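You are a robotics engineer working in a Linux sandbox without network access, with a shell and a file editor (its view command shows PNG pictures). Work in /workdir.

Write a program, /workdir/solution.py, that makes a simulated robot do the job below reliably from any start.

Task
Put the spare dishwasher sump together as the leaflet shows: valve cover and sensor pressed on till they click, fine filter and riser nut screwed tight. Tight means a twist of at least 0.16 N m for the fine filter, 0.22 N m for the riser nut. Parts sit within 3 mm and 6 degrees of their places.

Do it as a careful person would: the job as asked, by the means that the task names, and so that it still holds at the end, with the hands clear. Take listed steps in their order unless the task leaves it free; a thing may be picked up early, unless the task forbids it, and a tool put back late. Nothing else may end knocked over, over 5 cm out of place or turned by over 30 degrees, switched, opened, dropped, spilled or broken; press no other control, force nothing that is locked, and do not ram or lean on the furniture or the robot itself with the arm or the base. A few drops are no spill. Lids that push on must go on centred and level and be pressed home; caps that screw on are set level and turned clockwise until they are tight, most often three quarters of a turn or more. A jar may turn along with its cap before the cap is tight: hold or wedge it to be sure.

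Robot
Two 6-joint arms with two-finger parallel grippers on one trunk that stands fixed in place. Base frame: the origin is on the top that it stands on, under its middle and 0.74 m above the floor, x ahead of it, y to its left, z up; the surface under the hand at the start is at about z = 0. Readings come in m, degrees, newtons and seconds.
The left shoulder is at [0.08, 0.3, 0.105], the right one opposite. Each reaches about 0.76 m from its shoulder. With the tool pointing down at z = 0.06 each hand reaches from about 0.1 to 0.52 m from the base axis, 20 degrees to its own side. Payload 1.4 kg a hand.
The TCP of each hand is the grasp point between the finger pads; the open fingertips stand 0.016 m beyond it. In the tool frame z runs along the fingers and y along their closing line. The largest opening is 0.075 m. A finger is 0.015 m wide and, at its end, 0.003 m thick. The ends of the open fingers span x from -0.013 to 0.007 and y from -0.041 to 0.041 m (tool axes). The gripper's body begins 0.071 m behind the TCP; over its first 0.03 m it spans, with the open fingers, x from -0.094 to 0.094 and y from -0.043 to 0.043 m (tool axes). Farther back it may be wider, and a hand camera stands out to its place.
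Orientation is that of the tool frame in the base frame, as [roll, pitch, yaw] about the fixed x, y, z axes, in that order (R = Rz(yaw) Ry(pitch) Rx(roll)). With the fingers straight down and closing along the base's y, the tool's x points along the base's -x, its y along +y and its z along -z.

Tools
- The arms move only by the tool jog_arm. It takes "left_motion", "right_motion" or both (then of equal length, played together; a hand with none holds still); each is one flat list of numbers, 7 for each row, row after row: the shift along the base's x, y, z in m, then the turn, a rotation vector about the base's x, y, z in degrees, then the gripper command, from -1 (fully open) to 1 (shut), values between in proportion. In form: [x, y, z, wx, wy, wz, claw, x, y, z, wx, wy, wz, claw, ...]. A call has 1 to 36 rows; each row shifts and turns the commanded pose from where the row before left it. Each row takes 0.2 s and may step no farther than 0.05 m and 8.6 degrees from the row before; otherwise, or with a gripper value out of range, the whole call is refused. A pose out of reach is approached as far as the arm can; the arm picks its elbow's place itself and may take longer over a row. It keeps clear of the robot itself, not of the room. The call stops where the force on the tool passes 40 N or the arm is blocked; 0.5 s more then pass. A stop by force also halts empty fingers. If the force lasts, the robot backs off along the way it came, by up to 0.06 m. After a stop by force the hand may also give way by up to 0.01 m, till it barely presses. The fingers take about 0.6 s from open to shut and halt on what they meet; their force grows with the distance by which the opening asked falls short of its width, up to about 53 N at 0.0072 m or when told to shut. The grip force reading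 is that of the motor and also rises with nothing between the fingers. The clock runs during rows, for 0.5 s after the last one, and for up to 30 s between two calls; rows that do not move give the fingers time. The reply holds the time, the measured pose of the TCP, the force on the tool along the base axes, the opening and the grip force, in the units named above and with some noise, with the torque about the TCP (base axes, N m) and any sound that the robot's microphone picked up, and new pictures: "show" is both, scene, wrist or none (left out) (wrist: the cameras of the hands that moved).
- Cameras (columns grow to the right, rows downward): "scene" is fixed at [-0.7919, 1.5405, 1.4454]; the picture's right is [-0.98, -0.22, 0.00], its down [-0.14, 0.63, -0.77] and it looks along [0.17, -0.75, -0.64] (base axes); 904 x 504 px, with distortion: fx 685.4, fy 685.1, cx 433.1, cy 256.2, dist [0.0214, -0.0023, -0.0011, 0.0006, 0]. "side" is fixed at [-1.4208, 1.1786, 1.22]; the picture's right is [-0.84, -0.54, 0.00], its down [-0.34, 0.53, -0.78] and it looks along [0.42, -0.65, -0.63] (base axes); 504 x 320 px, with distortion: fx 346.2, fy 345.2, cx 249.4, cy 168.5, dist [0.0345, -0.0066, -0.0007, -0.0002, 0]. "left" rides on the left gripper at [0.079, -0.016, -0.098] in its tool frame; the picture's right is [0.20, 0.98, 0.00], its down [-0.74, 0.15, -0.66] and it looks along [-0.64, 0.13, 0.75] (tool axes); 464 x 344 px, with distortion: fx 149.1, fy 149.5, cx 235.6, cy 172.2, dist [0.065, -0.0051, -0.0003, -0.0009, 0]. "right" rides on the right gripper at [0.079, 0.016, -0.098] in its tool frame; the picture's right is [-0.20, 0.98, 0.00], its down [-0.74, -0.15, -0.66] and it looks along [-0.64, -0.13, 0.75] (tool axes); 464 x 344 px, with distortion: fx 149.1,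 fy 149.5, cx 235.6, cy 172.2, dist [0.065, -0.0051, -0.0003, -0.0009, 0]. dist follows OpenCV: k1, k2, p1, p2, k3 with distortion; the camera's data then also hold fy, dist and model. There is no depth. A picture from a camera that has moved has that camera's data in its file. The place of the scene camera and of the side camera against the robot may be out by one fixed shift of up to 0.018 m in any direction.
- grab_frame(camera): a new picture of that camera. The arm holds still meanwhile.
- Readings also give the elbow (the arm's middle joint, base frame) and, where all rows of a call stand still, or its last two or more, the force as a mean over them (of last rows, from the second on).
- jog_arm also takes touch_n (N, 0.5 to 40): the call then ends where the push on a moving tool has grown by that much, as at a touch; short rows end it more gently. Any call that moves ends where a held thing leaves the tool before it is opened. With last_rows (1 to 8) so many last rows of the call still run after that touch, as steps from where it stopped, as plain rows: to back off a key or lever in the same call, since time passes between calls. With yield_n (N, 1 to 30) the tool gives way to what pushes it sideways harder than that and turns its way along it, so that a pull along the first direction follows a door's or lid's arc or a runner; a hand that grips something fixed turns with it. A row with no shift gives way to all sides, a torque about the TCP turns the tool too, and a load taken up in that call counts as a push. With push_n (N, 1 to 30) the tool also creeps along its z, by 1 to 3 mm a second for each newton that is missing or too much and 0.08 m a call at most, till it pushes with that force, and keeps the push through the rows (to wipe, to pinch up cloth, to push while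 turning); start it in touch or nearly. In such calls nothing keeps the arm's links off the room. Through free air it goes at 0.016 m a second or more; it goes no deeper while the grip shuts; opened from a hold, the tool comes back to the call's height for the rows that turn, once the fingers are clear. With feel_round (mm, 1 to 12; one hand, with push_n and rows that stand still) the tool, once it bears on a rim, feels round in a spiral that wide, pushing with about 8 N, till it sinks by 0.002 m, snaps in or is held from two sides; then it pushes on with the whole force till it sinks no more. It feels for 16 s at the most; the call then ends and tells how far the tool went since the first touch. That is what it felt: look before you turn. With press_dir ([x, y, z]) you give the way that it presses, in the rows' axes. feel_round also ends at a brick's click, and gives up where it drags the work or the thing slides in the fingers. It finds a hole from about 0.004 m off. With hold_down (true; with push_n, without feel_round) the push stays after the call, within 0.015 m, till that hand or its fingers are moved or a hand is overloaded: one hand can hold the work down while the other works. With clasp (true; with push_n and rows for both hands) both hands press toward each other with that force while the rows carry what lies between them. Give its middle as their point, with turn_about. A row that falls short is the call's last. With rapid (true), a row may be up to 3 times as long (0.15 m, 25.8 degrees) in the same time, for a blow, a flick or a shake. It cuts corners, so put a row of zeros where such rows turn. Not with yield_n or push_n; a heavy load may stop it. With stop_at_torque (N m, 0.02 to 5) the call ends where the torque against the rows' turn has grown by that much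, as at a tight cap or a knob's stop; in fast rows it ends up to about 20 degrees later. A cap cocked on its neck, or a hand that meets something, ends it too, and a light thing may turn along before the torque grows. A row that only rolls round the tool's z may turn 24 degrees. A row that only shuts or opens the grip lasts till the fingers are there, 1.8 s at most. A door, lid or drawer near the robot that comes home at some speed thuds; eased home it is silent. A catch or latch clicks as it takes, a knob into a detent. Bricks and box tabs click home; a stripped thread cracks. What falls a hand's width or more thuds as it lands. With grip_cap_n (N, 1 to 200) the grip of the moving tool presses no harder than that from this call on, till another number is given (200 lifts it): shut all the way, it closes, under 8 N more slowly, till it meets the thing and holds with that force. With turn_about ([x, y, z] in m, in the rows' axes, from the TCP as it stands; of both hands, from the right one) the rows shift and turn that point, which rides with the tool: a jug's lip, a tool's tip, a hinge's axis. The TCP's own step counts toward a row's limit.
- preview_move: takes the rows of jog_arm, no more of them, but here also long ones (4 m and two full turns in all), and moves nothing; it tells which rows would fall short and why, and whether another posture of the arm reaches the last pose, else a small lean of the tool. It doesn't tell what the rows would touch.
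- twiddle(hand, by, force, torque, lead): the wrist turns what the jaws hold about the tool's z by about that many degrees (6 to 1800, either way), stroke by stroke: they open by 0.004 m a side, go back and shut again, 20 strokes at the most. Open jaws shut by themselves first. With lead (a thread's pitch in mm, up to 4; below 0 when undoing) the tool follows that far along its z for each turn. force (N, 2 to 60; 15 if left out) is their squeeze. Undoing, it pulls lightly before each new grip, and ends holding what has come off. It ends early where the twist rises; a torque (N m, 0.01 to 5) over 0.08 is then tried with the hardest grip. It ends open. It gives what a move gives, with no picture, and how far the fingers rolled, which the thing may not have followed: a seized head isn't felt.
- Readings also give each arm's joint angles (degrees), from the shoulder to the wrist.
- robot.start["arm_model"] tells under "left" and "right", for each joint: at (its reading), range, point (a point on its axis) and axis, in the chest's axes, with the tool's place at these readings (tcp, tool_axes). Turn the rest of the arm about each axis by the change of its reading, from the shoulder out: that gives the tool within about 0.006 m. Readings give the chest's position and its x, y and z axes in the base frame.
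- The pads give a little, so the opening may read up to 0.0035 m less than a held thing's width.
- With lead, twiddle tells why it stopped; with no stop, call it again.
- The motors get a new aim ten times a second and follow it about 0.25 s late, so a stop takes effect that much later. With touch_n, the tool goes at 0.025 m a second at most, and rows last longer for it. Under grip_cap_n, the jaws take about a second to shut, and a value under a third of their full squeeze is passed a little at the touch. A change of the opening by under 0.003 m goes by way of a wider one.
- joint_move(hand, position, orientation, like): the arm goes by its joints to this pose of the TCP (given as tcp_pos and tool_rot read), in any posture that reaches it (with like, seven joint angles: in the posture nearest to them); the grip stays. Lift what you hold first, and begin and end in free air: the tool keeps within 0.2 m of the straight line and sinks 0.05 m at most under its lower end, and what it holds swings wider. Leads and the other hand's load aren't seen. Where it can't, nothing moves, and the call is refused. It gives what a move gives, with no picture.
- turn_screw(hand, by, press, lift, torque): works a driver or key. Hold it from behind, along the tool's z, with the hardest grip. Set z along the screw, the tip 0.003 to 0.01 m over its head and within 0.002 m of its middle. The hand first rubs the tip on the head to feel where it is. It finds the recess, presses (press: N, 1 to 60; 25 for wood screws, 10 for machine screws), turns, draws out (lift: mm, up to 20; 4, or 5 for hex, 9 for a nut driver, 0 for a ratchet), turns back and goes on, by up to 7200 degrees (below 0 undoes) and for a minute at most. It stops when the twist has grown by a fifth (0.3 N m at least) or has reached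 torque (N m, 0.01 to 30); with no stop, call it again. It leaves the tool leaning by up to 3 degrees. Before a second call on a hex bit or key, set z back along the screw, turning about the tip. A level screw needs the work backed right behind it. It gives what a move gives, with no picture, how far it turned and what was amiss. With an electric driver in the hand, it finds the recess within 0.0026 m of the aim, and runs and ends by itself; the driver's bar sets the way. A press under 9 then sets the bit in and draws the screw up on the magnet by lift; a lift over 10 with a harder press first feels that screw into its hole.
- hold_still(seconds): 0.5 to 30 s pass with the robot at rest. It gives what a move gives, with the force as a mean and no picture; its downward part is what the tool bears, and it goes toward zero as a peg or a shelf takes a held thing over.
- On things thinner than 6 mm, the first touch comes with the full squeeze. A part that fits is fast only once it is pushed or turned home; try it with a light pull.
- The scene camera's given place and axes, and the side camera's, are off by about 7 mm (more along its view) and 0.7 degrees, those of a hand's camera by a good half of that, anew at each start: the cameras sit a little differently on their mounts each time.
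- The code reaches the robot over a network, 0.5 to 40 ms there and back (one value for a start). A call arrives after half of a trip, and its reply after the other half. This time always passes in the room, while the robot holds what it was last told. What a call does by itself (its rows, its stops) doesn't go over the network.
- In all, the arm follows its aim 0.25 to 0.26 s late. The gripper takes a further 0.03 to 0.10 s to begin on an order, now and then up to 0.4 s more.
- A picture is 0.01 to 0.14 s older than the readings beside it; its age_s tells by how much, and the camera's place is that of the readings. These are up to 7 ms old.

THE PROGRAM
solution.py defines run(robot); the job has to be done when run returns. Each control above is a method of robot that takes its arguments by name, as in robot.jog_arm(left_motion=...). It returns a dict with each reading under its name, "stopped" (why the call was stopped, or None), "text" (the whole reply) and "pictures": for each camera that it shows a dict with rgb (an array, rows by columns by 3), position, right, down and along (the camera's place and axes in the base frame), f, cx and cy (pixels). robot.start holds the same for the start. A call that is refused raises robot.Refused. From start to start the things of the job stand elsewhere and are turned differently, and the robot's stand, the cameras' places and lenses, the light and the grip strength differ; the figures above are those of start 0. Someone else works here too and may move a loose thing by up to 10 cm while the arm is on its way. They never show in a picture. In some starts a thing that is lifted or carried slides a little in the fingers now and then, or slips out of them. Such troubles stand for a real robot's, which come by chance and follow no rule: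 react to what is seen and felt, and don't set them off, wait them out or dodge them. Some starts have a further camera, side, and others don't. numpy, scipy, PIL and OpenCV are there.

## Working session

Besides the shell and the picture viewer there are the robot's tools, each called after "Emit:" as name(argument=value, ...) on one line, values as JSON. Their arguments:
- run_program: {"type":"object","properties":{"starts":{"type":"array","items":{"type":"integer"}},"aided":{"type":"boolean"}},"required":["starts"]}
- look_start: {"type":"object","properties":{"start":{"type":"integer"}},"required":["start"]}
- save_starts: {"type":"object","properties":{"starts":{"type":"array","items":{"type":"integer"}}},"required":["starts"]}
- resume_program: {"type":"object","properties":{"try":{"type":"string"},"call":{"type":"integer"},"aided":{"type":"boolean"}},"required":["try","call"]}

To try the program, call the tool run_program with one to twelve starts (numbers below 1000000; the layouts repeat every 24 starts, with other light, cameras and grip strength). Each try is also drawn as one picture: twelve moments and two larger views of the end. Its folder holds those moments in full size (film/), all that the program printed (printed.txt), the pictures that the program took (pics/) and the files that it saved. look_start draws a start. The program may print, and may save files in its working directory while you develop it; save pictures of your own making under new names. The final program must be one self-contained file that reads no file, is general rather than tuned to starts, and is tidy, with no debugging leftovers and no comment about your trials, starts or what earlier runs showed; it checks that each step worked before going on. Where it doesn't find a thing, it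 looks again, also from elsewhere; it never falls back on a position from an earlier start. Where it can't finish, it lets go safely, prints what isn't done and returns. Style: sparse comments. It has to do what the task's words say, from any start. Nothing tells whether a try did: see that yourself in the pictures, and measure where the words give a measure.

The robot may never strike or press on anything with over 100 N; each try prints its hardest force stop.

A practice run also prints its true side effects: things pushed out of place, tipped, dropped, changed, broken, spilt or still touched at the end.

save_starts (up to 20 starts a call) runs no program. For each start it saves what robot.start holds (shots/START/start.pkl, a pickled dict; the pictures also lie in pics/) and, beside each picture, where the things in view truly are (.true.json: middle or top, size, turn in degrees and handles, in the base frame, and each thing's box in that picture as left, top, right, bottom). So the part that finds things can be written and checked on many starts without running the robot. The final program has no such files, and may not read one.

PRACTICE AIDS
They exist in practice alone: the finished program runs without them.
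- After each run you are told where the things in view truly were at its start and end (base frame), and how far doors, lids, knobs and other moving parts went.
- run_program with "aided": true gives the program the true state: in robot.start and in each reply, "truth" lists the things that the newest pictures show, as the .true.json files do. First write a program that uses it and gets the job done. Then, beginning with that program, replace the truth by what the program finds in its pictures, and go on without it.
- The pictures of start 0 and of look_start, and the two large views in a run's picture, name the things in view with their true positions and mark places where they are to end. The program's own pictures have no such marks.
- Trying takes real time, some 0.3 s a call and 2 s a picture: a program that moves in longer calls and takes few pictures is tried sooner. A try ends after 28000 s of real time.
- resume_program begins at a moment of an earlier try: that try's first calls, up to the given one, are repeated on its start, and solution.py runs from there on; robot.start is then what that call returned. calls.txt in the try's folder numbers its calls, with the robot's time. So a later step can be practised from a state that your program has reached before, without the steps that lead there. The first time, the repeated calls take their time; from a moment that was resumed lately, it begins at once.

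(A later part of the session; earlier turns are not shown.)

```bash
cd /workdir && cat src/00_base.py src/10_linkage.py src/15_shapes.py src/17_parts.py
```

```text
"""Assembles the spare dishwasher sump with two arms and their hand cameras."""
from collections import namedtuple
from copy import copy
from functools import cached_property, reduce
from itertools import product

import cv2
import numpy as np
from numpy.linalg import inv, norm
from scipy.sparse import csr_matrix
from scipy.spatial.transform import Rotation

UP = np.array([0.0, 0.0, 1.0])
DOWN = np.diag([-1.0, 1.0, -1.0])
BENCH = (-0.04, -0.72), (0.58, 0.72)
SPHERE = np.array([p / norm(p) for p in product((-1, 0, 1), repeat=3) if any(p)])
rad, deg = np.radians, np.degrees


class Trouble(Exception):
    pass


def rot(v):
    return cv2.Rodrigues(np.array(v, float))[0]


def rotvec(R):
    return Rotation.from_matrix(R.reshape(-1, 3, 3)).as_rotvec().reshape(R.shape[:-1])


def mended(R):
    return Rotation.from_matrix(R).as_matrix()


def frame(p=(0, 0, 0), R=None):
    T = np.eye(4)
    T[:3, 3] = p
    if R is not None:
        T[:3, :3] = R
    return T


def twist(x):
    return frame(x[:3], rot(x[3:]))


def flat(p, yaw=0.0):
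    return frame(p, rot(UP * yaw))


def nudged(T, x):
    """T shifted by x[:3] and turned about its own origin by x[3:], both in the outer axes."""
    return frame(T[:3, 3] + x[:3], rot(x[3:]) @ T[:3, :3])


def offset(A, B):
    turn = rotvec(B[..., :3, :3] @ A[..., :3, :3].swapaxes(-1, -2))
    return np.concatenate([B[..., :3, 3] - A[..., :3, 3], turn], -1)


def carry(T, P):
    P = np.asarray(P)
    return P @ T[..., :3, :3].swapaxes(-1, -2) + (T[..., None, :3, 3] if P.ndim > 1 else T[..., :3, 3])


def hand_pose(p, yaw=0.0, pitch=0.0, roll=0.0):
    """Fingers down, the camera looking along yaw; pitch swings the fingers the way it looks."""
    return frame(p, rot(UP * yaw) @ rot([0, -pitch, 0]) @ rot([roll, 0, 0]) @ DOWN)


def heading(T):
    return np.arctan2(T[1, 0], T[0, 0])


def hand_yaw(T):
    return np.arctan2(-T[..., 0, 1], T[..., 1, 1])


def wrap(a, period=2 * np.pi):
    return (a + period / 2) % period - period / 2


def unit(v):
    return v / np.maximum(norm(v, axis=-1, keepdims=True), 1e-12)


def cross(a, b):
    return a[..., [1, 2, 0]] * b[..., [2, 0, 1]] - a[..., [2, 0, 1]] * b[..., [1, 2, 0]]


def skew(v):
    return cross(np.eye(3), v[..., None, :])


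def blur(image, sigma):
    return cv2.GaussianBlur(image, (0, 0), sigma)


def sample(image, uv, how=cv2.INTER_LINEAR, border=cv2.BORDER_REPLICATE):
    uv = np.asarray(uv, np.float32)
    out = cv2.remap(image, uv.reshape(-1, uv.shape[-2], 2), None, how, borderMode=border)
    return out.reshape(uv.shape[:-1] + image.shape[2:])
class Linkage:
    """An arm's kinematics, and the errors that lie between its readings and its true pose."""

    JOINTS = [0, 1, 3, 4, 5, 6]
    # joint offsets, pose of the foot, sag of three joints, seat of the camera
    SPREAD = np.repeat([0.006, 0.06, 0.015, 0.015, 0.005, 0.005, 0.005, 0.006], [1, 5, 3, 2, 1, 3, 3, 3])

    def __init__(self, start, side):
        model, chest = start["arm_model"][side], np.array(start["chest position"])
        axes, points, zero, limits = (np.array(model[key], float)[self.JOINTS]
                                      for key in ("axis", "point", "at", "range"))
        self.side, self.sign = side, 1 if side == "left" else -1
        self.axes, self.points = unit(axes), points + chest
        self.zero, self.limits = rad(zero), rad(limits)
        self.tool = frame(model["tcp"] + chest, mended(np.transpose(model["tool_axes"])))
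        self.foot = self.points[0] * [1, 1, 0]
        self.screws = np.zeros((6, 4, 4))
        self.screws[:, :3, :3] = skew(self.axes)
        self.screws[:, :3, 3] = cross(self.points, self.axes)
        self.seat = inv(self.reading(start)) @ camera_pose(start["pictures"][side])
        self.errors = np.zeros(len(self.SPREAD))

    def reading(self, reply):
        turn = Rotation.from_euler("xyz", reply[self.side + "_tool_rot"], degrees=True)
        return frame(reply[self.side + "_tcp_pos"], turn.as_matrix())

    def angles(self, reply):
        near = rad(np.array(reply[self.side + "_joint angles"])[self.JOINTS])
        return self.solve(self.reading(reply), near, self.chain)[0]

    @property
    def mount(self):
        return nudged(self.seat, self.errors[15:])

    def chain(self, q, T=np.eye(4)):
        """The tool's pose as it is read, and a point and the axis of each joint."""
        T = np.broadcast_to(T, q.shape[:-1] + (4, 4))
        points, axes = [], []
        for j, S in enumerate(self.screws):
            points.append(T[..., :3, :3] @ self.points[j] + T[..., :3, 3])
            axes.append(T[..., :3, :3] @ self.axes[j])
            a = (q[..., j] - self.zero[j])[..., None, None]
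            T = T @ (np.eye(4) + np.sin(a) * S + (1 - np.cos(a)) * (S @ S))
        return T @ self.tool, np.stack(points, -2), np.stack(axes, -2)

    def weight(self, q):
        """The torque that the arm's weight puts on the shoulder, elbow and wrist."""
        T, points, axes = self.chain(q)
        middles = np.concatenate([(points[..., 1:4, :] + points[..., 2:5, :]) / 2,
                                  points[..., 5:, :] + 0.03 * T[..., None, :3, 2]], -2)
        pulls = np.outer([-13.7, -9.8, -4.4, -10.8], UP)
        return np.stack([(cross(middles[..., j:, :] - points[..., j + 1, None, :], pulls[j:])
                          * axes[..., j + 1, None, :]).sum((-1, -2)) for j in range(3)], -1)

    def true_chain(self, q):
        bent = q + self.errors[:6]
        bent[..., 1:4] += self.errors[12:15] * self.weight(q)
        return self.chain(bent, frame(self.foot) @ twist(self.errors[6:12]) @ frame(-self.foot))

    def true(self, q):
        return self.true_chain(q)[0]

    def solve(self, goal, near=None, chain=None):
        """The joint readings at which the tool truly has these poses, and whether there are any."""
        if near is None:
            wrist = goal[..., :3, :] @ [-0.044, 0, -0.165, 1] - self.foot
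            bearing = np.arctan2(wrist[..., 1], wrist[..., 0])
            near = np.tile(rad([0.0, 20, 80, 70, 90, 0]), bearing.shape + (1,))
            near[..., 0] = bearing * np.sign(self.axes[0, 2])
            near[..., 5] = wrap(hand_yaw(goal) - bearing) * np.sign(self.axes[5, 2])
        q = np.broadcast_to(near, goal.shape[:-2] + (6,)).copy()
        for _ in range(16):
            T, points, axes = (chain or self.true_chain)(q)
            miss = offset(T, goal) * [1, 1, 1, 0.2, 0.2, 0.2]
            if np.abs(miss).max() < 1e-6:
                break
            J = np.concatenate([cross(axes, T[..., None, :3, 3] - points), 0.2 * axes], -1)
            step = np.linalg.solve(J @ J.swapaxes(-1, -2) + 1e-5 * np.eye(6), J @ miss[..., None])[..., 0]
            q += step / np.maximum(1, np.abs(step).max(-1, keepdims=True) / 0.4)
        return q, norm(miss, axis=-1) < 1e-4

    def reach(self, goal, near=None):
        """Like solve, but the tool leans outward as far as the wrist's limit asks."""
        goal = goal.copy()
        for _ in range(8):
            near, found = self.solve(goal, near)
            excess = np.clip(near[..., 3:4] - self.limits[3, 1] + rad(3), 0, 0.4)
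            if excess.max() < 0.005:
                break
            lean = Rotation.from_rotvec(-0.6 * excess * self.chain(near)[2][..., 3, :])
            goal[..., :3, :3] = lean.as_matrix() @ goal[..., :3, :3]
        return near, found & (self.slack(near) > rad(1.5))

    def slack(self, q):
        return np.minimum(q - self.limits[:, 0], self.limits[:, 1] - q).min(-1)

    def sensitivity(self, q):
        """How the camera's pose changes with each of the errors."""
        T, points, axes = self.true_chain(q)
        eye, zero, R = carry(T, self.mount[:3, 3]), np.zeros((3, 3)), T[:3, :3]
        joints = np.c_[cross(axes, eye - points), axes].T
        foot = np.block([[np.eye(3), -skew(eye - self.foot)], [zero, np.eye(3)]])
        return np.c_[joints, foot, joints[:, 1:4] * self.weight(q), np.block([[R, zero], [zero, R]])]

    def body(self, q, width, load=None):
        """Balls that cover the links, the hand and what it holds: their middles and radii."""
        T, points, axes = self.true_chain(q)
        shares = np.linspace(0, 1, 5)[:, None]
        links = [points[..., j, None, :] * (1 - shares) + points[..., j + 1, None, :] * shares for j in (1, 2)]
        links.append(points[..., 4:5, :] + 0.025 * axes[..., 4:5, :])
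        hand = [(x, y, -0.08, 0.022) for x in (-0.08, -0.044, -0.008) for y in (-0.04, 0, 0.04)]
        hand += [(-0.044, 0, z, 0.038) for z in (-0.115, -0.15, -0.19)]
        hand += [(*self.seat[:3, 3] + [0.005, 0, -0.006], 0.032), (0.03, 0, -0.117, 0.018)]
        hand += [(*p, 0) for cut in FINGER for way in (-1, 1) for p in finger_cut(cut, width, way, 3 + (cut[0] < -0.01))]
        hand = np.array(hand if load is None else hand + list(load))
        return np.concatenate(links + [carry(T, hand[:, :3])], -2), np.r_[[0.048] * 11, hand[:, 3]]
class Solid:
    """A box, or an upright drum, between these bounds (mm) of a frame."""

    def __init__(self, xs, ys, zs, drum=False, pose=np.eye(4)):
        bounds = np.array([xs, ys, zs], float) / 1000
        self.pose, self.half, self.drum = pose @ frame(bounds.mean(1)), np.ptp(bounds, axis=1) / 2, drum

    def at(self, pose):
        moved = copy(self)
        moved.pose = pose @ self.pose
        return moved

    @property
    def top(self):
        return self.pose[2, 3] + np.abs(self.pose[2, :3]) @ self.half

    def skin(self):
        """Points along the top and bottom edges."""
        around = np.array([(np.cos(a), np.sin(a)) for a in np.arange(16) * np.pi / 8])
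        if not self.drum:
            around /= np.abs(around).max(1, keepdims=True)
        return carry(self.pose, np.array([(*p, z) for p in around for z in (-1, 1)]) * self.half)

    def gap(self, P):
        x, y, z = np.moveaxis(np.abs((P - self.pose[:3, 3]) @ self.pose[:3, :3]), -1, 0)
        x, y = (np.hypot(x, y) - self.half[0],) * 2 if self.drum else (x - self.half[0], y - self.half[1])
        z = z - self.half[2]
        outside = np.maximum(x, 0) ** 2 + np.maximum(z, 0) ** 2 + (0 if self.drum else np.maximum(y, 0) ** 2)
        return np.sqrt(outside) + np.minimum(np.maximum(np.maximum(x, y), z), 0)

    def blocks(self, P, eye, inset=0.0):
        """Whether the lines from these points to the eye pass through, deeper than the inset."""
        P, way, half = (P - self.pose[:3, 3]) @ self.pose[:3, :3], (eye - P) @ self.pose[:3, :3] + 1e-12, self.half - inset
        enter, leave = np.sort((np.array([[-half], [half]]) - P) / way, axis=0)
        if self.drum:
            a, b, c = ((u[:, :2] * v[:, :2]).sum(1, keepdims=True) for u, v in ((way, way), (P, way), (P, P)))
            root = np.sqrt(np.maximum(b * b - a * (c - half[0] ** 2), 0))
            enter[:, :2], leave[:, :2] = (-b - root) / a, (-b + root) / a
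        return np.maximum(enter.max(1), 0) < np.minimum(leave.min(1), 1)


class Heap:
    """What rises from the marked cells of the bench, its sides leaning inward by the slope."""

    def __init__(self, marked, step, height, slope=0.0):
        outside, inside = (cv2.distanceTransform(m.astype(np.uint8), cv2.DIST_L2, 5) for m in (~marked, marked))
        self.away, self.step, self.height, self.slope = np.clip((outside - inside) * step, -1, 1), step, height, slope

    def gap(self, P):
        i, j = np.moveaxis(np.round((P[..., :2] - BENCH[0]) / self.step).astype(int), -1, 0)
        away = self.away[np.clip(i, 0, len(self.away) - 1), np.clip(j, 0, self.away.shape[1] - 1)]
        return np.maximum(away + self.slope * P[..., 2], P[..., 2] - self.height)


def drum(radius, zs, x=0, y=0):
    return Solid((x - radius, x + radius), (y - radius, y + radius), zs, True)


def fence(outer, inner, zs):
    (a, b), (c, d) = outer, inner
    return [Solid(xs, ys, zs) for xs, ys in (((c, a), (-b, b)), ((-a, -c), (-b, b)),
                                             ((-a, a), (d, b)), ((-a, a), (-b, -d)))]


def nearby(solids, point, reach):
    return [solid for solid in solids if solid.gap(point) < reach]


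def gap(solids, P):
    return reduce(np.minimum, (solid.gap(P) for solid in solids), np.full(P.shape[:-1], 1.0))


def hidden(solids, P, eye, lead=0.0, inset=0.0):
    """Which points the solids hide, leaving out the first stretch of the way to the eye."""
    P = P + lead * unit(eye - P)
    return reduce(np.logical_or, (solid.blocks(P, eye, inset) for solid in solids), np.zeros(len(P), bool))


# An edge is a row: point, direction, and the colour that grows to its left as seen (zeros for any change).
BRIGHT, ANY = np.full(3, 1 / 3), np.zeros(3)


def edges_along(corners, spacing, colour=BRIGHT):
    rows = []
    for a, b in zip(np.array(corners[:-1], float), np.array(corners[1:], float)):
        for t in np.linspace(0.12, 0.88, int(norm(b - a) / spacing) + 2):
            rows.append(np.r_[(a + t * (b - a)) / 1000, unit(b - a), colour])
    return np.array(rows)


def circle(radius, z, colour, x=0, y=0):
    n = int(18 + 1.2 * radius)
    c, s = np.cos(np.arange(n) * 2 * np.pi / n), np.sin(np.arange(n) * 2 * np.pi / n)
    return np.c_[(radius * np.c_[c, s, 0 * c] + [x, y, z]) / 1000, -s, c, 0 * c, np.tile(colour, (n, 1))]


def oblong(a, b, z, colour, x=0, y=0, spacing=12):
    turn = [(1, -1), (1, 1), (-1, 1), (-1, -1), (1, -1)]
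    return edges_along([(x + i * a, y + j * b, z) for i, j in turn], spacing, colour)


class Shape:
    """What a thing fills and which edges it shows, in its own frame."""

    def __init__(self, solids, lines=()):
        self.solids = solids
        self.lines = np.vstack([np.zeros((0, 9)), *lines])
        self.height = max(solid.top for solid in solids)
        self.radius = max(solid.half[:2].max() for solid in solids)
        self.skin = np.vstack([solid.skin() for solid in solids])

    def at(self, pose):
        return [solid.at(pose) for solid in self.solids]

    def outline(self, eye):
        return self.lines[:0]

    def edges(self, eye):
        rows = np.vstack([self.lines, self.outline(eye)])
        return rows[~hidden(self.solids, rows[:, :3], eye, 0.002, 0.0002)]


class Turned(Shape):
    """A stack of drums, each (radius, bottom, top) in mm."""

    def __init__(self, steps, colour, lines=(), extras=()):
        super().__init__([drum(r, zs) for r, *zs in steps] + list(extras), lines)
        self.steps, self.colour = np.array(steps, float), colour
        self.rims = np.vstack([circle(r, z, colour) for r, *zs in steps for z in zs])

    def outline(self, eye):
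        rows = [self.rims]
        for (r, low, high), way in product(self.steps, (-1, 1)):
            a = np.arctan2(eye[1], eye[0]) + way * np.arccos(min(1, r / 1000 / norm(eye[:2])))
            rows.append(edges_along([(r * np.cos(a), r * np.sin(a), z) for z in (low, high)], 5, self.colour))
        rows = np.vstack(rows)
        aside = 0.0004 * unit(cross(eye - rows[:, :3], rows[:, 3:6]))
        left, right = (hidden(self.solids[:len(self.steps)], rows[:, :3] + a, eye, -0.1) for a in (aside, -aside))
        side = left * 1 - right
        rows[:, 3:6] *= side[:, None]
        return rows[side != 0]


class Ball(Turned):
    def edges(self, eye):
        middle = UP * self.radius
        R = Rotation.align_vectors([unit(eye - middle)], [UP])[0].as_matrix()
        rows = circle(1000 * self.radius, 0, self.colour)
        return np.c_[middle + rows[:, :3] @ R.T, rows[:, 3:6] @ R.T, rows[:, 6:]]


WELL, RISER, SEAT, SOCKET = (0, 42), (20, -48), (-28, -12), (-30, -58)
SUMP = Shape(
    [Solid((-62, 62), (-92, 92), (0, 39.5)), *fence((62, 92), (54, 82), (0, 61.5)),
     *fence((62, 92), (58, 88), (0, 65.7)), Solid((62, 120), (-55, 65), (0, 56)), Solid((-88, -62), (-64, -36), (0, 36)),
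     drum(10, (0, 81), *RISER), drum(17, (0, 52.3), *RISER), drum(11, (0, 49.3), *SEAT), drum(8.4, (0, 47.3), *SOCKET)],
    [circle(26.8, 39.7, -BRIGHT, *WELL), circle(8.9, 49.3, -BRIGHT, *SEAT), circle(11, 49.3, BRIGHT, *SEAT),
     circle(5.45, 47.3, -BRIGHT, *SOCKET), circle(8.4, 47.3, BRIGHT, *SOCKET), circle(7.3, 81.2, -BRIGHT, *RISER),
     oblong(62, 92, 65.8, BRIGHT), oblong(58.2, 88.1, 65.8, -BRIGHT), oblong(54, 82.1, 61.6, -BRIGHT)])


TIP = 0.016
# A finger's cuts from the tip up (mm): place along the tool, its back edge, its thickness.
FINGER = np.array([(16, -6, 2.5), (8, -11, 4), (0, -17, 5.5), (-13, -29, 8), (-25, -38, 13), (-38, -48, 19),
                   (-50, -66, 25), (-58, -90, 26), (-72, -90, 26)]) / 1000


def finger_cut(cut, width, way, count=2):
    z, back, thick = cut
    return [(x, way * (width / 2 + y), z) for x in np.linspace(back, 0.006, count) for y in (0, thick)]
# A paint is a range of hues (degrees), a range of colour depths and, if given, the most light.
PLAIN, RED, GREEN = ((0, 360), (0, 0.25)), ((-25, 15), (0.7, 9)), ((115, 170), (0.45, 9))
TRAYS = [(((58, 105), (0.13, 0.6)), Shape([Solid((-110, 110), (-100, 100), (0, 4)), *fence((110, 100), (104, 94), (0, 14)),
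                                          drum(12, (0, 8), -72, -62), drum(12, (0, 8), -72, 62)])),
         (((-150, -105), (0.22, 0.75)), Shape([Solid((-110, 110), (-100, 100), (0, 4)), *fence((110, 100), (104, 94), (0, 16)),
                                              Solid((72, 78), (-75, 75), (0, 12)), Solid((-16, -10), (-75, 75), (0, 12)),
                                              drum(15, (0, 12), -75, 0)]))]


UPRIGHT, LYING, INVERTED = 0, 90, 180


class Part:
    """A loose part: its looks, its place in the sump's frame, and how it is held and put in (mm, N, N m)."""

    def __init__(self, name, shape, paint, home, grip, depth, width, entry, rims=(), squeeze=60, rests=(UPRIGHT,),
                 folds=24, drop=0, lean=(0, 0), draw=(0, 0), clicks=False, torque=0):
        self.name, self.shape, self.paint, self.squeeze, self.rests, self.folds = name, shape, paint, squeeze, rests, folds
        self.home, self.grip = frame(np.array(home) / 1000), frame(np.array(grip) / 1000)
        self.depth, self.width, self.entry = np.array([depth, width, entry]) / 1000
        self.rims, self.drop = np.array(rims) / 1000, frame(UP * drop / 1000, rot(rad([*lean, 0])))
        self.draw, self.clicks, self.torque = np.r_[draw, 0] / 1000, clicks, torque
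        self.pose, self.done = None, False

    @property
    def middle(self):
        return carry(self.pose, UP * self.shape.height / 2)

    @property
    def tilt(self):
        return deg(np.arccos(np.clip(self.pose[2, 2], -1, 1)))

    def laid(self, spot, yaw, tilt):
        """The pose in which the part, so tilted, touches the level of this spot."""
        pose = frame(spot, rot(UP * yaw) @ rot([0, rad(tilt), 0]))
        return frame(UP * (spot[2] - carry(pose, self.shape.skin)[:, 2].min())) @ pose

    def holds(self, tilts):
        """Poses of the gripping hand in the part's frame, tilted from its axis by these angles."""
        holds = []
        for tilt, yaw in product(rad(tilts), rad([90, -90] if self.folds == 1 else [0])):
            depth = np.interp(abs(tilt), rad([0, 35, 60, 90, 130]), [self.depth, self.depth - 0.003, 0.003, 0.005, 0.0008])
            holds.append(self.grip @ hand_pose((0, 0, 0), yaw, tilt) @ frame(UP * (depth - TIP)))
        return np.array(holds)

    def spins(self, pose):
        """The poses in which the part looks the same."""
        if self.folds > 2:
            pose = pose @ flat((0, 0, 0), np.arctan2(pose[2, 1], pose[2, 0] + 1e-6))
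        return pose @ np.array([flat((0, 0, 0), 2 * np.pi * k / self.folds) for k in range(self.folds)])


def parts():
    red, orange, yellow, green, blue = 0.7 * np.array([(1, -1, 0), (1, 0, -1), (0.3, 0.7, -1), (-1, 1, 0), (-1, 0, 1)])
    seal = Turned([(15.5, 0, 1.4), (16.8, 1.4, 6.3), (15.5, 6.3, 7.7)], red, [circle(11.7, 7, -red)])
    sensor = Turned([(4.6, 0, 7), (8, 7, 17.6), (6.6, 17.6, 19)], green, [circle(3.9, 19, -green)])
    cover = Turned([(14.9, 0, 15), (14, 15, 16)], yellow, [circle(11.5, 0, -BRIGHT)])
    plate = Shape([Solid((-57, 57), (-87, 87), (0, 1.9)), Solid((-37.6, -29.8), (-29, 3.4), (0, 19.5))],
                  [oblong(57, 87, 2, BRIGHT, spacing=8), circle(24.5, 2, -BRIGHT, *WELL), circle(12, 2, -BRIGHT, *RISER),
                   *(oblong(a, 16.2, z, -BRIGHT, -33.7, -12.8, 5) for a, z in ((3.9, 2), (3.4, 19.8)))])
    nut = Turned([(17.6, 0, 1), (18.6, 1, 17), (17.6, 17, 18)], ANY, [circle(11.5, z, -BRIGHT) for z in (0, 18)])
    mesh = Turned([(24, 0, 50), (29.6, 50, 52.5), (26.7, 52.5, 67.5)], ANY, [circle(20.4, 67.5, -BRIGHT)])
    strainer = Turned([(18.5, 0, 31), (25.2, 31, 33.5)], blue, [oblong(16, 3.5, z, ANY, spacing=3) for z in (33.6, 50)],
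                      [Solid((-16, 16), (-3.5, 3.5), (33.5, 49.9))])
    anyhow = UPRIGHT, LYING, INVERTED
    return [Part("riser seal", seal, RED, (*RISER, 52.7), (0, 14, 3.8), 3, 6, 87, squeeze=12,
                 drop=27.3, lean=(20, 0), draw=(0, 3)),
            Part("valve ball", Ball([(7.8, 0, 15.6)], orange), ((43, 72), (0.8, 9)), (*SEAT, 40.2), (0, 0, 7.8), 6, 16, 50,
                 squeeze=30, drop=8.5),
            Part("water sensor", sensor, GREEN, (*SOCKET, 41.3), (0, 0, 13), 5, 16, 47.5, [47.5], 40, anyhow, clicks=True),
            Part("valve cover", cover, ((76, 100), (0.6, 9)), (*SEAT, 42.8), (0, 0, 9), 6, 30, 57, [50.2], 40, anyhow,
                 clicks=True),
            Part("sieve plate", plate, PLAIN, (0, 0, 61.6), (-33.7, -12.8, 12), 8, 9, 83, [82.2], folds=1,
                 drop=6.3, lean=(2.5, -2.5), draw=(-2.5, -2.5)),
            Part("riser nut", nut, (*PLAIN, 4.6), (*RISER, 63.6), (0, 0, 10), 7, 37.4, 81, [81], rests=(UPRIGHT, LYING),
                 drop=10, torque=0.22),
            Part("fine filter", mesh, PLAIN, (*WELL, 13.6), (0, 0, 61), 7, 53.4, 63.6, [63.6, 39.7], rests=anyhow,
                 drop=8, torque=0.16),
            Part("coarse strainer", strainer, ((-150, -110), (0.75, 9)), (*WELL, 50), (0, 0, 43), 8, 7, 81, [81], 40,
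                 (UPRIGHT, LYING), 2)]
```

```bash
cd /workdir && cat src/20_view.py src/30_calibrate.py src/35_fit.py src/36_find.py
```

```text
def camera_pose(picture):
    return frame(picture["position"], mended(np.transpose([picture[k] for k in ("right", "down", "along")])))


class View:
    """A hand camera's picture, with the pose that it was truly taken from."""

    def __init__(self, arm, arms, reply):
        picture = reply["pictures"][arm.side]
        self.arm, self.q, self.width = arm, arm.angles(reply), reply[arm.side + "_grip_width"]
        self.others = [(other, other.angles(reply)) for other in arms if other is not arm]
        self.colours = np.asarray(picture["rgb"], np.float32)
        self.focus = np.array([picture["f"], picture.get("fy", picture["f"])])
        self.centre = np.array([picture["cx"], picture["cy"]])
        self.dist = np.array(picture.get("dist", np.zeros(5)), float)
        self.slop = np.zeros(6)
        self.update()

    def update(self):
        self.pose = nudged(self.arm.true(self.q) @ self.arm.mount, self.slop)
        self.hand = self.pose @ inv(self.arm.mount)
        self.eye = self.pose[:3, 3]

    def local(self, P):
        return (P - self.eye) @ self.pose[:3, :3]

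    def pixels(self, X):
        k1, k2, p1, p2, _ = self.dist
        x, y = (X[..., i] / np.maximum(X[..., 2], 1e-4) for i in (0, 1))
        r2 = np.minimum(x * x + y * y, 7)
        k = 1 + k1 * r2 + k2 * r2 * r2
        return np.stack([x * k + 2 * p1 * x * y + p2 * (r2 + 2 * x * x),
                         y * k + 2 * p2 * x * y + p1 * (r2 + 2 * y * y)], -1) * self.focus + self.centre

    def project(self, P):
        return self.pixels(self.local(np.asarray(P)))

    def shows(self, P, screens=()):
        """Which of these points neither the robot nor these solids hide."""
        uv = self.project(P)
        seen = sample(self.open, uv[None], cv2.INTER_NEAREST, cv2.BORDER_CONSTANT)[0] if len(P) else np.zeros(0)
        return (seen > 0) & (self.local(P)[:, 2] > 0.02) & ~hidden(screens, P, self.eye, 0.003)

    def pixel_size(self, P):
        """How much of a level surface one pixel covers at these points."""
        X = self.local(P)
        size = X[..., 2] * norm(X, axis=-1) / np.maximum(self.eye[2] - P[..., 2], 1e-3) / self.focus[0]
        return np.where(X[..., 2] > 0.02, size, np.inf)

    @cached_property
    def open(self):
        """The pixels that the robot itself leaves free."""
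        free = np.zeros(self.colours.shape[:2], np.uint8)
        free[3:-3, 3:-3] = 1
        hulls = [finger_cut(a, self.width, way) + finger_cut(b, self.width, way)
                 for a, b in zip(FINGER, FINGER[1:]) for way in (-1, 1)]
        for hull in hulls + [list(product((-0.09, 0.008), (-0.06, 0.06), (-0.063, -0.14)))]:
            uv = np.clip(self.project(carry(self.hand, hull)), -500, 1000)
            cv2.fillConvexPoly(free, cv2.convexHull(uv.round().astype(np.int32)), 0)
        balls = [ball for arm, q in self.others for ball in zip(*arm.body(q, 0.075))]
        for middle, radius in balls + list(zip(*self.arm.body(self.q, self.width)))[:5]:
            uv = self.local(middle + max(radius, 0.008) * SPHERE)
            uv = self.pixels(uv[uv[:, 2] > 0.01])
            if len(uv) > 2:
                cv2.fillConvexPoly(free, cv2.convexHull(np.clip(uv, -500, 1000).astype(np.int32)), 0)
        return cv2.erode(free, np.ones((3, 3), np.uint8))

    @cached_property
    def light(self):
        return np.log(self.colours.mean(-1) + 8)

    @cached_property
    def tints(self):
        logs = np.log(blur(self.colours, 1.0) + 4)
        return logs[..., 0] - logs[..., 1], logs[..., 1] - logs[..., 2]

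    def paint(self, hues, depths, lightest=9):
        """The pixels whose hue (degrees) and depth of colour lie in these ranges."""
        depth, hue = cv2.cartToPolar(*self.tints, angleInDegrees=True)
        return (((hue - hues[0]) % 360 <= hues[1] - hues[0]) & (depth >= depths[0]) & (depth < depths[1])
                & (self.light < lightest)).astype(np.float32)

    @cached_property
    def wood(self):
        a, b = self.tints
        brown = (a > 0.25) & (a < 0.95) & (b > 0.12) & (b < 0.9) & (a < 2.2 * b + 0.1) & (b < 1.35 * a)
        return cv2.erode((brown & (self.light > 3.3)).astype(np.uint8), np.ones((5, 5), np.uint8))


def lattice(low, high, step, z=0.0):
    xs, ys = np.arange(low[0], high[0], step), np.arange(low[1], high[1], step)
    return np.stack(np.broadcast_arrays(xs[:, None], ys[None, :], z), -1)
def grain(view, grid, step):
    """The bench top's wood grain as this view shows it from above, and where it shows."""
    uv = view.project(grid)
    seen = sample(view.wood, uv, cv2.INTER_NEAREST, cv2.BORDER_CONSTANT) & (view.pixel_size(grid) < 0.0045)
    seen = seen.astype(np.float32)
    shade = sample(view.light, uv, cv2.INTER_CUBIC) * seen
    fine, coarse = (blur(shade, s / step) / (blur(seen, s / step) + 1e-4) for s in (0.0012, 0.005))
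    return (fine - coarse) * seen, seen


def best_shift(patch, window):
    """Where the patch lies in the window, from its middle, and how firmly in each direction."""
    score = cv2.matchTemplate(window, patch, cv2.TM_CCOEFF_NORMED)
    at = np.array(np.unravel_index(score.argmax(), score.shape))
    if score.max() < 0.6 or at.min() == 0 or at.max() == len(score) - 1:
        return None
    n = score[at[0] - 1:at[0] + 2, at[1] - 1:at[1] + 2]
    mixed = (n[0, 2] + n[2, 0] - n[2, 2] - n[0, 0]) / 4
    curve = np.array([[2 * n[1, 1] - n[2, 1] - n[0, 1], mixed], [mixed, 2 * n[1, 1] - n[1, 2] - n[1, 0]]])
    firm, ways = np.linalg.eigh(curve)
    if firm[0] < 1e-4:
        return None
    rest = np.linalg.solve(curve, [n[2, 1] - n[0, 1], n[1, 2] - n[1, 0]]) / 2
    if np.abs(rest).max() > 1.2:
        return None
    return at - len(score) // 2 + rest, (ways * np.sqrt(firm / max(1 - n[1, 1], 0.05))).T


def match_grain(views, step, half, reach):
    grid = lattice(*BENCH, step)
    h, r = int(half / step), int(np.ceil(reach / step))
    maps, whole = [], []
    for view in views:
        texture, seen = grain(view, grid, step)
        maps.append(np.pad(texture, h + r))
        whole.append(cv2.blur(seen, (2 * h + 1, 2 * h + 1))[::h, ::h] > 0.93)
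    matches = []
    for i, view in enumerate(views):
        others = sorted(set(range(len(views))) - {i}, key=lambda j: -(whole[i] & whole[j]).sum())
        for j in others[:4] + others[4:30:3]:
            cells = np.argwhere(whole[i] & whole[j]) * h
            for a, b in cells[::len(cells) // 40 + 1]:
                found = best_shift(maps[i][a + r:a + r + 2 * h + 1, b + r:b + r + 2 * h + 1],
                                   maps[j][a:a + 2 * (h + r) + 1, b:b + 2 * (h + r) + 1])
                if found:
                    there = grid[a, b] + np.r_[found[0] * step, 0]
                    matches.append(((i, j), (view.local(grid[a, b]), views[j].local(there)), found[1] / step))
    if len(matches) < 100:
        raise Trouble("the bench top shows too little to calibrate the arms")
    return [np.array(column) for column in zip(*matches)]


def adjust(arms, views, pairs, rays, firmness):
    """Fits the arms' errors so that all views agree on where the grain lies."""
    n, size = len(views), len(Linkage.SPREAD)
    spread = np.concatenate([Linkage.SPREAD] * len(arms) + [np.repeat([0.0004, 0.0012], 3)] * n)
    rows = np.broadcast_to(np.arange(2 * len(pairs)).reshape(-1, 1, 2, 1), (len(pairs), 2, 2, 6))
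    columns = np.broadcast_to(pairs[..., None, None] * 6 + np.arange(6), rows.shape)
    heights = np.array([view.eye[2] for view in views])[pairs].mean(1)
    for tolerance in np.maximum(0.3, 18 * 0.5 ** np.arange(11)):
        poses = np.array([view.pose for view in views])[pairs]
        ways, eyes = np.einsum("nkij,nkj->nki", poses[..., :3, :3], rays), poses[..., :3, 3]
        sight = -ways * eyes[..., 2:] / ways[..., 2:]
        # measured against the cameras' height, or shrinking the world would fit best
        firm = firmness * (heights / eyes[..., 2].mean(1))[:, None, None]
        miss = np.einsum("nij,nj->ni", firm, -np.diff(eyes + sight, axis=1)[:, 0, :2])
        onto = firm[:, None] @ (np.eye(3)[:2] - (ways[..., :2] / ways[..., 2:])[..., None] * UP)
        J = np.concatenate([onto, -onto @ skew(sight)], -1) * np.array([1, -1])[:, None, None]
        J[..., 2] -= (miss / eyes[..., 2].sum(1, keepdims=True))[:, None]
        weight = 0.6 / np.sqrt(tolerance ** 2 + (miss ** 2).sum(1))
        J = csr_matrix(((J * weight[:, None, None, None]).ravel(), (rows.ravel(), columns.ravel())),
                       (2 * len(pairs), 6 * n))
        effect = np.c_[np.zeros((6 * n, size * len(arms))), np.eye(6 * n)]
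        for k, view in enumerate(views):
            first = size * arms.index(view.arm)
            effect[6 * k:6 * k + 6, first:first + size] = view.arm.sensitivity(view.q)
        state = np.concatenate([arm.errors for arm in arms] + [view.slop for view in views])
        state -= np.linalg.solve(effect.T @ (J.T @ J).toarray() @ effect + np.diag(spread ** -2),
                                 effect.T @ (J.T @ (miss * weight[:, None]).ravel()) + state / spread ** 2)
        for k, arm in enumerate(arms):
            arm.errors = state[size * k:size * (k + 1)]
        for view, slop in zip(views, state[size * len(arms):].reshape(n, 6)):
            view.slop = slop
            view.update()
    return np.median(norm(miss, axis=1))


def calibrate(arms, views, rough):
    for stage in ((0.002, 0.024, 0.04), (0.0015, 0.018, 0.008), (0.0012, 0.016, 0.004))[0 if rough else 1:]:
        miss = adjust(arms, views, *match_grain(views, *stage))
    return miss
def trace(view, rows, reach):
    """Where these edges really lie in the picture, their normals there, and how clear they are."""
    uv = view.project(rows[:, :3])
    along = unit(view.project(rows[:, :3] + 1e-4 * rows[:, 3:6]) - uv)
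    normal = along[:, ::-1] * [1, -1]
    steps = np.arange(-reach - 0.5, reach + 0.51, 0.5)
    profile = np.mean([sample(view.colours, (uv + a * along)[:, None] + steps[:, None] * normal[:, None],
                              cv2.INTER_CUBIC) for a in (-0.8, 0, 0.8)], 0)
    change = profile[:, 2:] - profile[:, :-2]
    slope = np.where(rows[:, 6:].any(1)[:, None], np.einsum("nsc,nc->ns", change, rows[:, 6:]),
                     norm(change, axis=-1) / 1.7)
    peak = np.clip((slope * np.exp(-0.5 * (steps[1:-1] / reach) ** 2)).argmax(1), 1, len(steps) - 4)
    a, b, c = (slope[np.arange(len(rows)), peak + k] for k in (-1, 0, 1))
    shift = 0.25 * (a - c) / np.minimum(a - 2 * b + c, -1e-6)
    clear = np.clip(b / (profile.mean((1, 2)) + 20) / 0.1, 0, 1) ** 2 * (np.abs(shift) < 0.6)
    return uv + (steps[peak + 1] + np.clip(shift, -0.6, 0.6))[:, None] * normal, normal, clear


def visible_edges(shape, pose, view, screens):
    rows = shape.edges(carry(inv(pose), view.eye))
    seen = np.c_[carry(pose, rows[:, :3]), rows[:, 3:6] @ pose[:3, :3].T, rows[:, 6:]]
    keep = view.shows(seen[:, :3], screens)
    return rows[keep, :3], seen[keep]


Fit = namedtuple("Fit", "pose share merit")


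def fit(shape, pose, views, spread, reaches=(4, 2.5, 1.5), screens=(), about=None):
    """The pose near this one at which the shape's edges meet the pictures'."""
    about = frame(pose[:3, 3]) if about is None else about
    basis, x, start = np.kron(np.eye(2), about[:3, :3]) * spread, np.zeros(6), pose
    basis[:3] += skew(about[:3, 3] - pose[:3, 3]) @ basis[3:]
    for reach in reaches:
        marks = [(view, P, *trace(view, rows, reach)) for view in views
                 for P, rows in [visible_edges(shape, pose, view, screens)] if len(P)]
        if sum(len(mark[1]) for mark in marks) < 8:
            return Fit(pose, 0.0, -np.inf)
        clear = np.concatenate([mark[-1] for mark in marks])
        for softness in (reach / 2, reach / 4, reach / 4):
            miss, J = [], []
            for view, P, target, normal, _ in marks:
                P = carry(pose, P)
                uv = view.project(P)
                slope = ((view.project(P + 1e-5 * np.eye(3)[:, None]) - uv) * normal).sum(-1).T / 1e-5
                miss.append(((uv - target) * normal).sum(1))
                J.append(np.c_[slope, cross(P - pose[:3, 3], slope)] @ basis)
            miss, J = np.concatenate(miss), np.vstack(J)
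            weighted = J.T * clear / (softness ** 2 + miss ** 2) / 2
            x -= np.linalg.solve(weighted @ J + np.eye(6), weighted @ miss + x)
            pose = nudged(start, basis @ x)
    met = (clear > 0.3) & (np.abs(miss) < 0.8)
    return Fit(pose, met.mean(), met.sum() - 0.4 * len(met))


def top_view(views, grid, image=lambda view: view.colours):
    """The median of what the views show at these points, and how many show each."""
    layers = []
    for view in views:
        uv = view.project(grid)
        seen = sample(view.open, uv, cv2.INTER_NEAREST, cv2.BORDER_CONSTANT) & (view.pixel_size(grid) < 0.004)
        if seen.any():
            layer = sample(image(view), uv).reshape(grid.shape[:2] + (-1,))
            layers.append(np.where(seen[..., None], layer, np.float32(np.inf)))
    layers = np.sort(layers, axis=0)
    count = np.isfinite(layers[..., :1]).sum(0)
    middle = np.take_along_axis(layers, np.stack([np.maximum(count - 1, 0) // 2, count // 2]), 0).mean(0)
    return np.where(count > 0, middle, 0), count[..., 0]


def search(shape, views, height=0.0, step=0.003):
    """The level pose at which the shape's edges stand out most in the top views."""
    levels, scores = np.round(shape.lines[:, 2] / 0.008), 0
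    r = int(norm(shape.lines[:, :2], axis=1).max() / step) + 3
    yaws = rad(np.arange(0, 360, 3))
    for level in np.unique(levels):
        rows = shape.lines[levels == level]
        grid = lattice(*BENCH, step, height + rows[:, 2].mean())
        layer = np.log(top_view(views, grid)[0] @ BRIGHT + 20).astype(np.float32)
        slopes = np.dstack([np.tanh(g / 0.1) for g in np.gradient(blur(layer, 0.8))])
        slopes, found = np.pad(slopes, ((r, r), (r, r), (0, 0))), np.zeros((len(yaws),) + layer.shape, np.float32)
        for total, yaw in zip(found, yaws):
            R = rot(UP * yaw)
            places = np.round(rows[:, :3] @ R.T / step).astype(int) + r
            lefts = cross(UP, rows[:, 3:6] @ R.T) * rows[:, 6:].sum(1, keepdims=True)
            kernel = np.zeros((2 * r + 1, 2 * r + 1, 2), np.float32)
            np.add.at(kernel, (places[:, 0], places[:, 1]), lefts[:, :2])
            total += cv2.matchTemplate(slopes, kernel, cv2.TM_CCORR)
        scores = scores + found
    k, i, j = np.unravel_index(scores.argmax(), scores.shape)
    return flat((*grid[i, j, :2], height), yaws[k])
def closest(views, point, screens=(), count=6):
    showing = [view for view in views if view.shows(point[None], screens)[0]]
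    return sorted(showing, key=lambda view: norm(view.eye - point))[:count]


def coverage(views, grid, paint):
    """How much of what the views show at these points has this paint."""
    painted = total = 0
    for view in views:
        uv = view.project(grid)
        weight = sample(view.open, uv, cv2.INTER_NEAREST, cv2.BORDER_CONSTANT) / np.maximum(view.pixel_size(grid), 0.002) ** 2
        painted, total = painted + weight * sample(view.paint(*paint), uv), total + weight
    return (painted / (total + 2e4)).astype(np.float32)


def morphed(marked, *steps):
    """The mask after growing (above 0) or shrinking by each of these numbers of cells."""
    marked = marked.astype(np.uint8)
    for cells in steps:
        disc = cv2.getStructuringElement(cv2.MORPH_ELLIPSE, (2 * abs(cells) + 1,) * 2)
        marked = (cv2.dilate if cells > 0 else cv2.erode)(marked, disc)
    return marked > 0


def outlines(marked):
    return cv2.findContours(marked.T.astype(np.uint8), cv2.RETR_EXTERNAL, cv2.CHAIN_APPROX_NONE)[0]


def walls(views, known):
    """The walls and the leaflet: the broad colourless things behind the work."""
    grid = lattice(*BENCH, 0.004)
    plain = (coverage(views, grid, ((0, 360), (0.2, 9))) < 0.5) & (gap(known, grid + 0.02 * UP) > 0.03)
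    behind = np.cumprod(morphed(plain, 2, -14, 12)[::-1], 0)[::-1] * (grid[..., 0] > 0.12)
    return Heap(morphed(morphed(behind, 5) & plain, 2), 0.004, 1.0)


def cloths(views, known):
    grid = lattice(*BENCH, 0.003, 0.012)
    dyed = morphed(coverage(views, grid, RED) + coverage(views, grid, GREEN) > 0.15, -2, 2)
    broad = [line[..., ::-1].copy() for line in outlines(dyed) if cv2.contourArea(line) > 300]
    marked = cv2.drawContours(np.zeros(dyed.shape, np.uint8), broad, -1, 1, cv2.FILLED)
    return Heap(morphed(marked, 8, -7) & (gap(known, grid) > 0.004), 0.003, 0.06, 0.3)


def tray(views, paint):
    """The pose of the tray that has this paint, if it shows."""
    grid = lattice(*BENCH, 0.002, 0.012)
    for line in outlines(morphed(coverage(views, grid, paint) > 0.45, -1, 3, -2)):
        middle, size, turn = cv2.minAreaRect(line)
        if 85 < min(size) and max(size) < 130:
            return flat((*0.002 * np.array(middle) + BENCH[0], 0), wrap(rad(turn), np.pi / 2))


def blobs(part, views, grid, known):
    """The points of the grid, clear of the known things, where the part's paint makes the best spots of its size."""
    radius = part.shape.radius
    apart = norm(lattice((-20, -20), (21, 21), 1), axis=-1) * (grid[1, 0, 0] - grid[0, 0, 0])
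    inside, around = apart < 0.9 * radius, (apart > radius + 0.004) & (apart < radius + 0.014)
    if part.shape.height < 0.6 * radius:
        inside, around = inside & (apart > 0.65 * radius), around | (apart < 0.45 * radius)
    score = cv2.filter2D(coverage(views, grid, part.paint), -1, inside / inside.sum() - around / around.sum())
    peaks = (score == cv2.dilate(score, np.ones((11, 11), np.uint8))) & (score > 0.15)
    points = grid[peaks][np.argsort(-score[peaks])]
    return points[gap(known, points) > 0][:3]


def painted(part, pose, views, screens):
    """The share of the part's side that shows its paint."""
    turn = np.linspace(0, 2 * np.pi, 12, endpoint=False)
    P = np.vstack([np.c_[0.8 * r * np.cos(turn), 0.8 * r * np.sin(turn), 0 * turn + (low + high) / 2]
                   for r, low, high in part.shape.steps / 1000])
    P = carry(pose, P)
    shares = [sample(view.paint(*part.paint), view.project(P)[None])[0, view.shows(P, screens)] for view in views]
    return np.concatenate(shares + [[0]]).mean()


def best_fit(shape, poses, *details):
    return max((fit(shape, pose, *details) for pose in poses), key=lambda found: found.merit)


def stance(part, point, views, screens):
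    """How the part stands or lies at about this point."""
    shape = part.shape
    poses = [frame(point, rot(UP * yaw) @ rot([0, rad(tilt), 0])) @ frame(-UP * shape.height / 2)
             for tilt in part.rests for yaw in rad(range(0, 360 if tilt == LYING else 1, 40))]
    pose = best_fit(shape, poses, views, [0.006] * 3 + [0.03, 0.03, 0.3], (6, 3, 2), screens).pose
    if part.folds == 2:
        poses = [pose @ flat((0, 0, 0), spin) for spin in rad(range(0, 180, 6))]
        pose = best_fit(shape, poses, views, [0.0005] * 3 + [0.01] * 3, (1.5,), screens).pose
    return fit(shape, pose, views, [0.003] * 3 + [0.05] * 3, (2, 1.5), screens)
```

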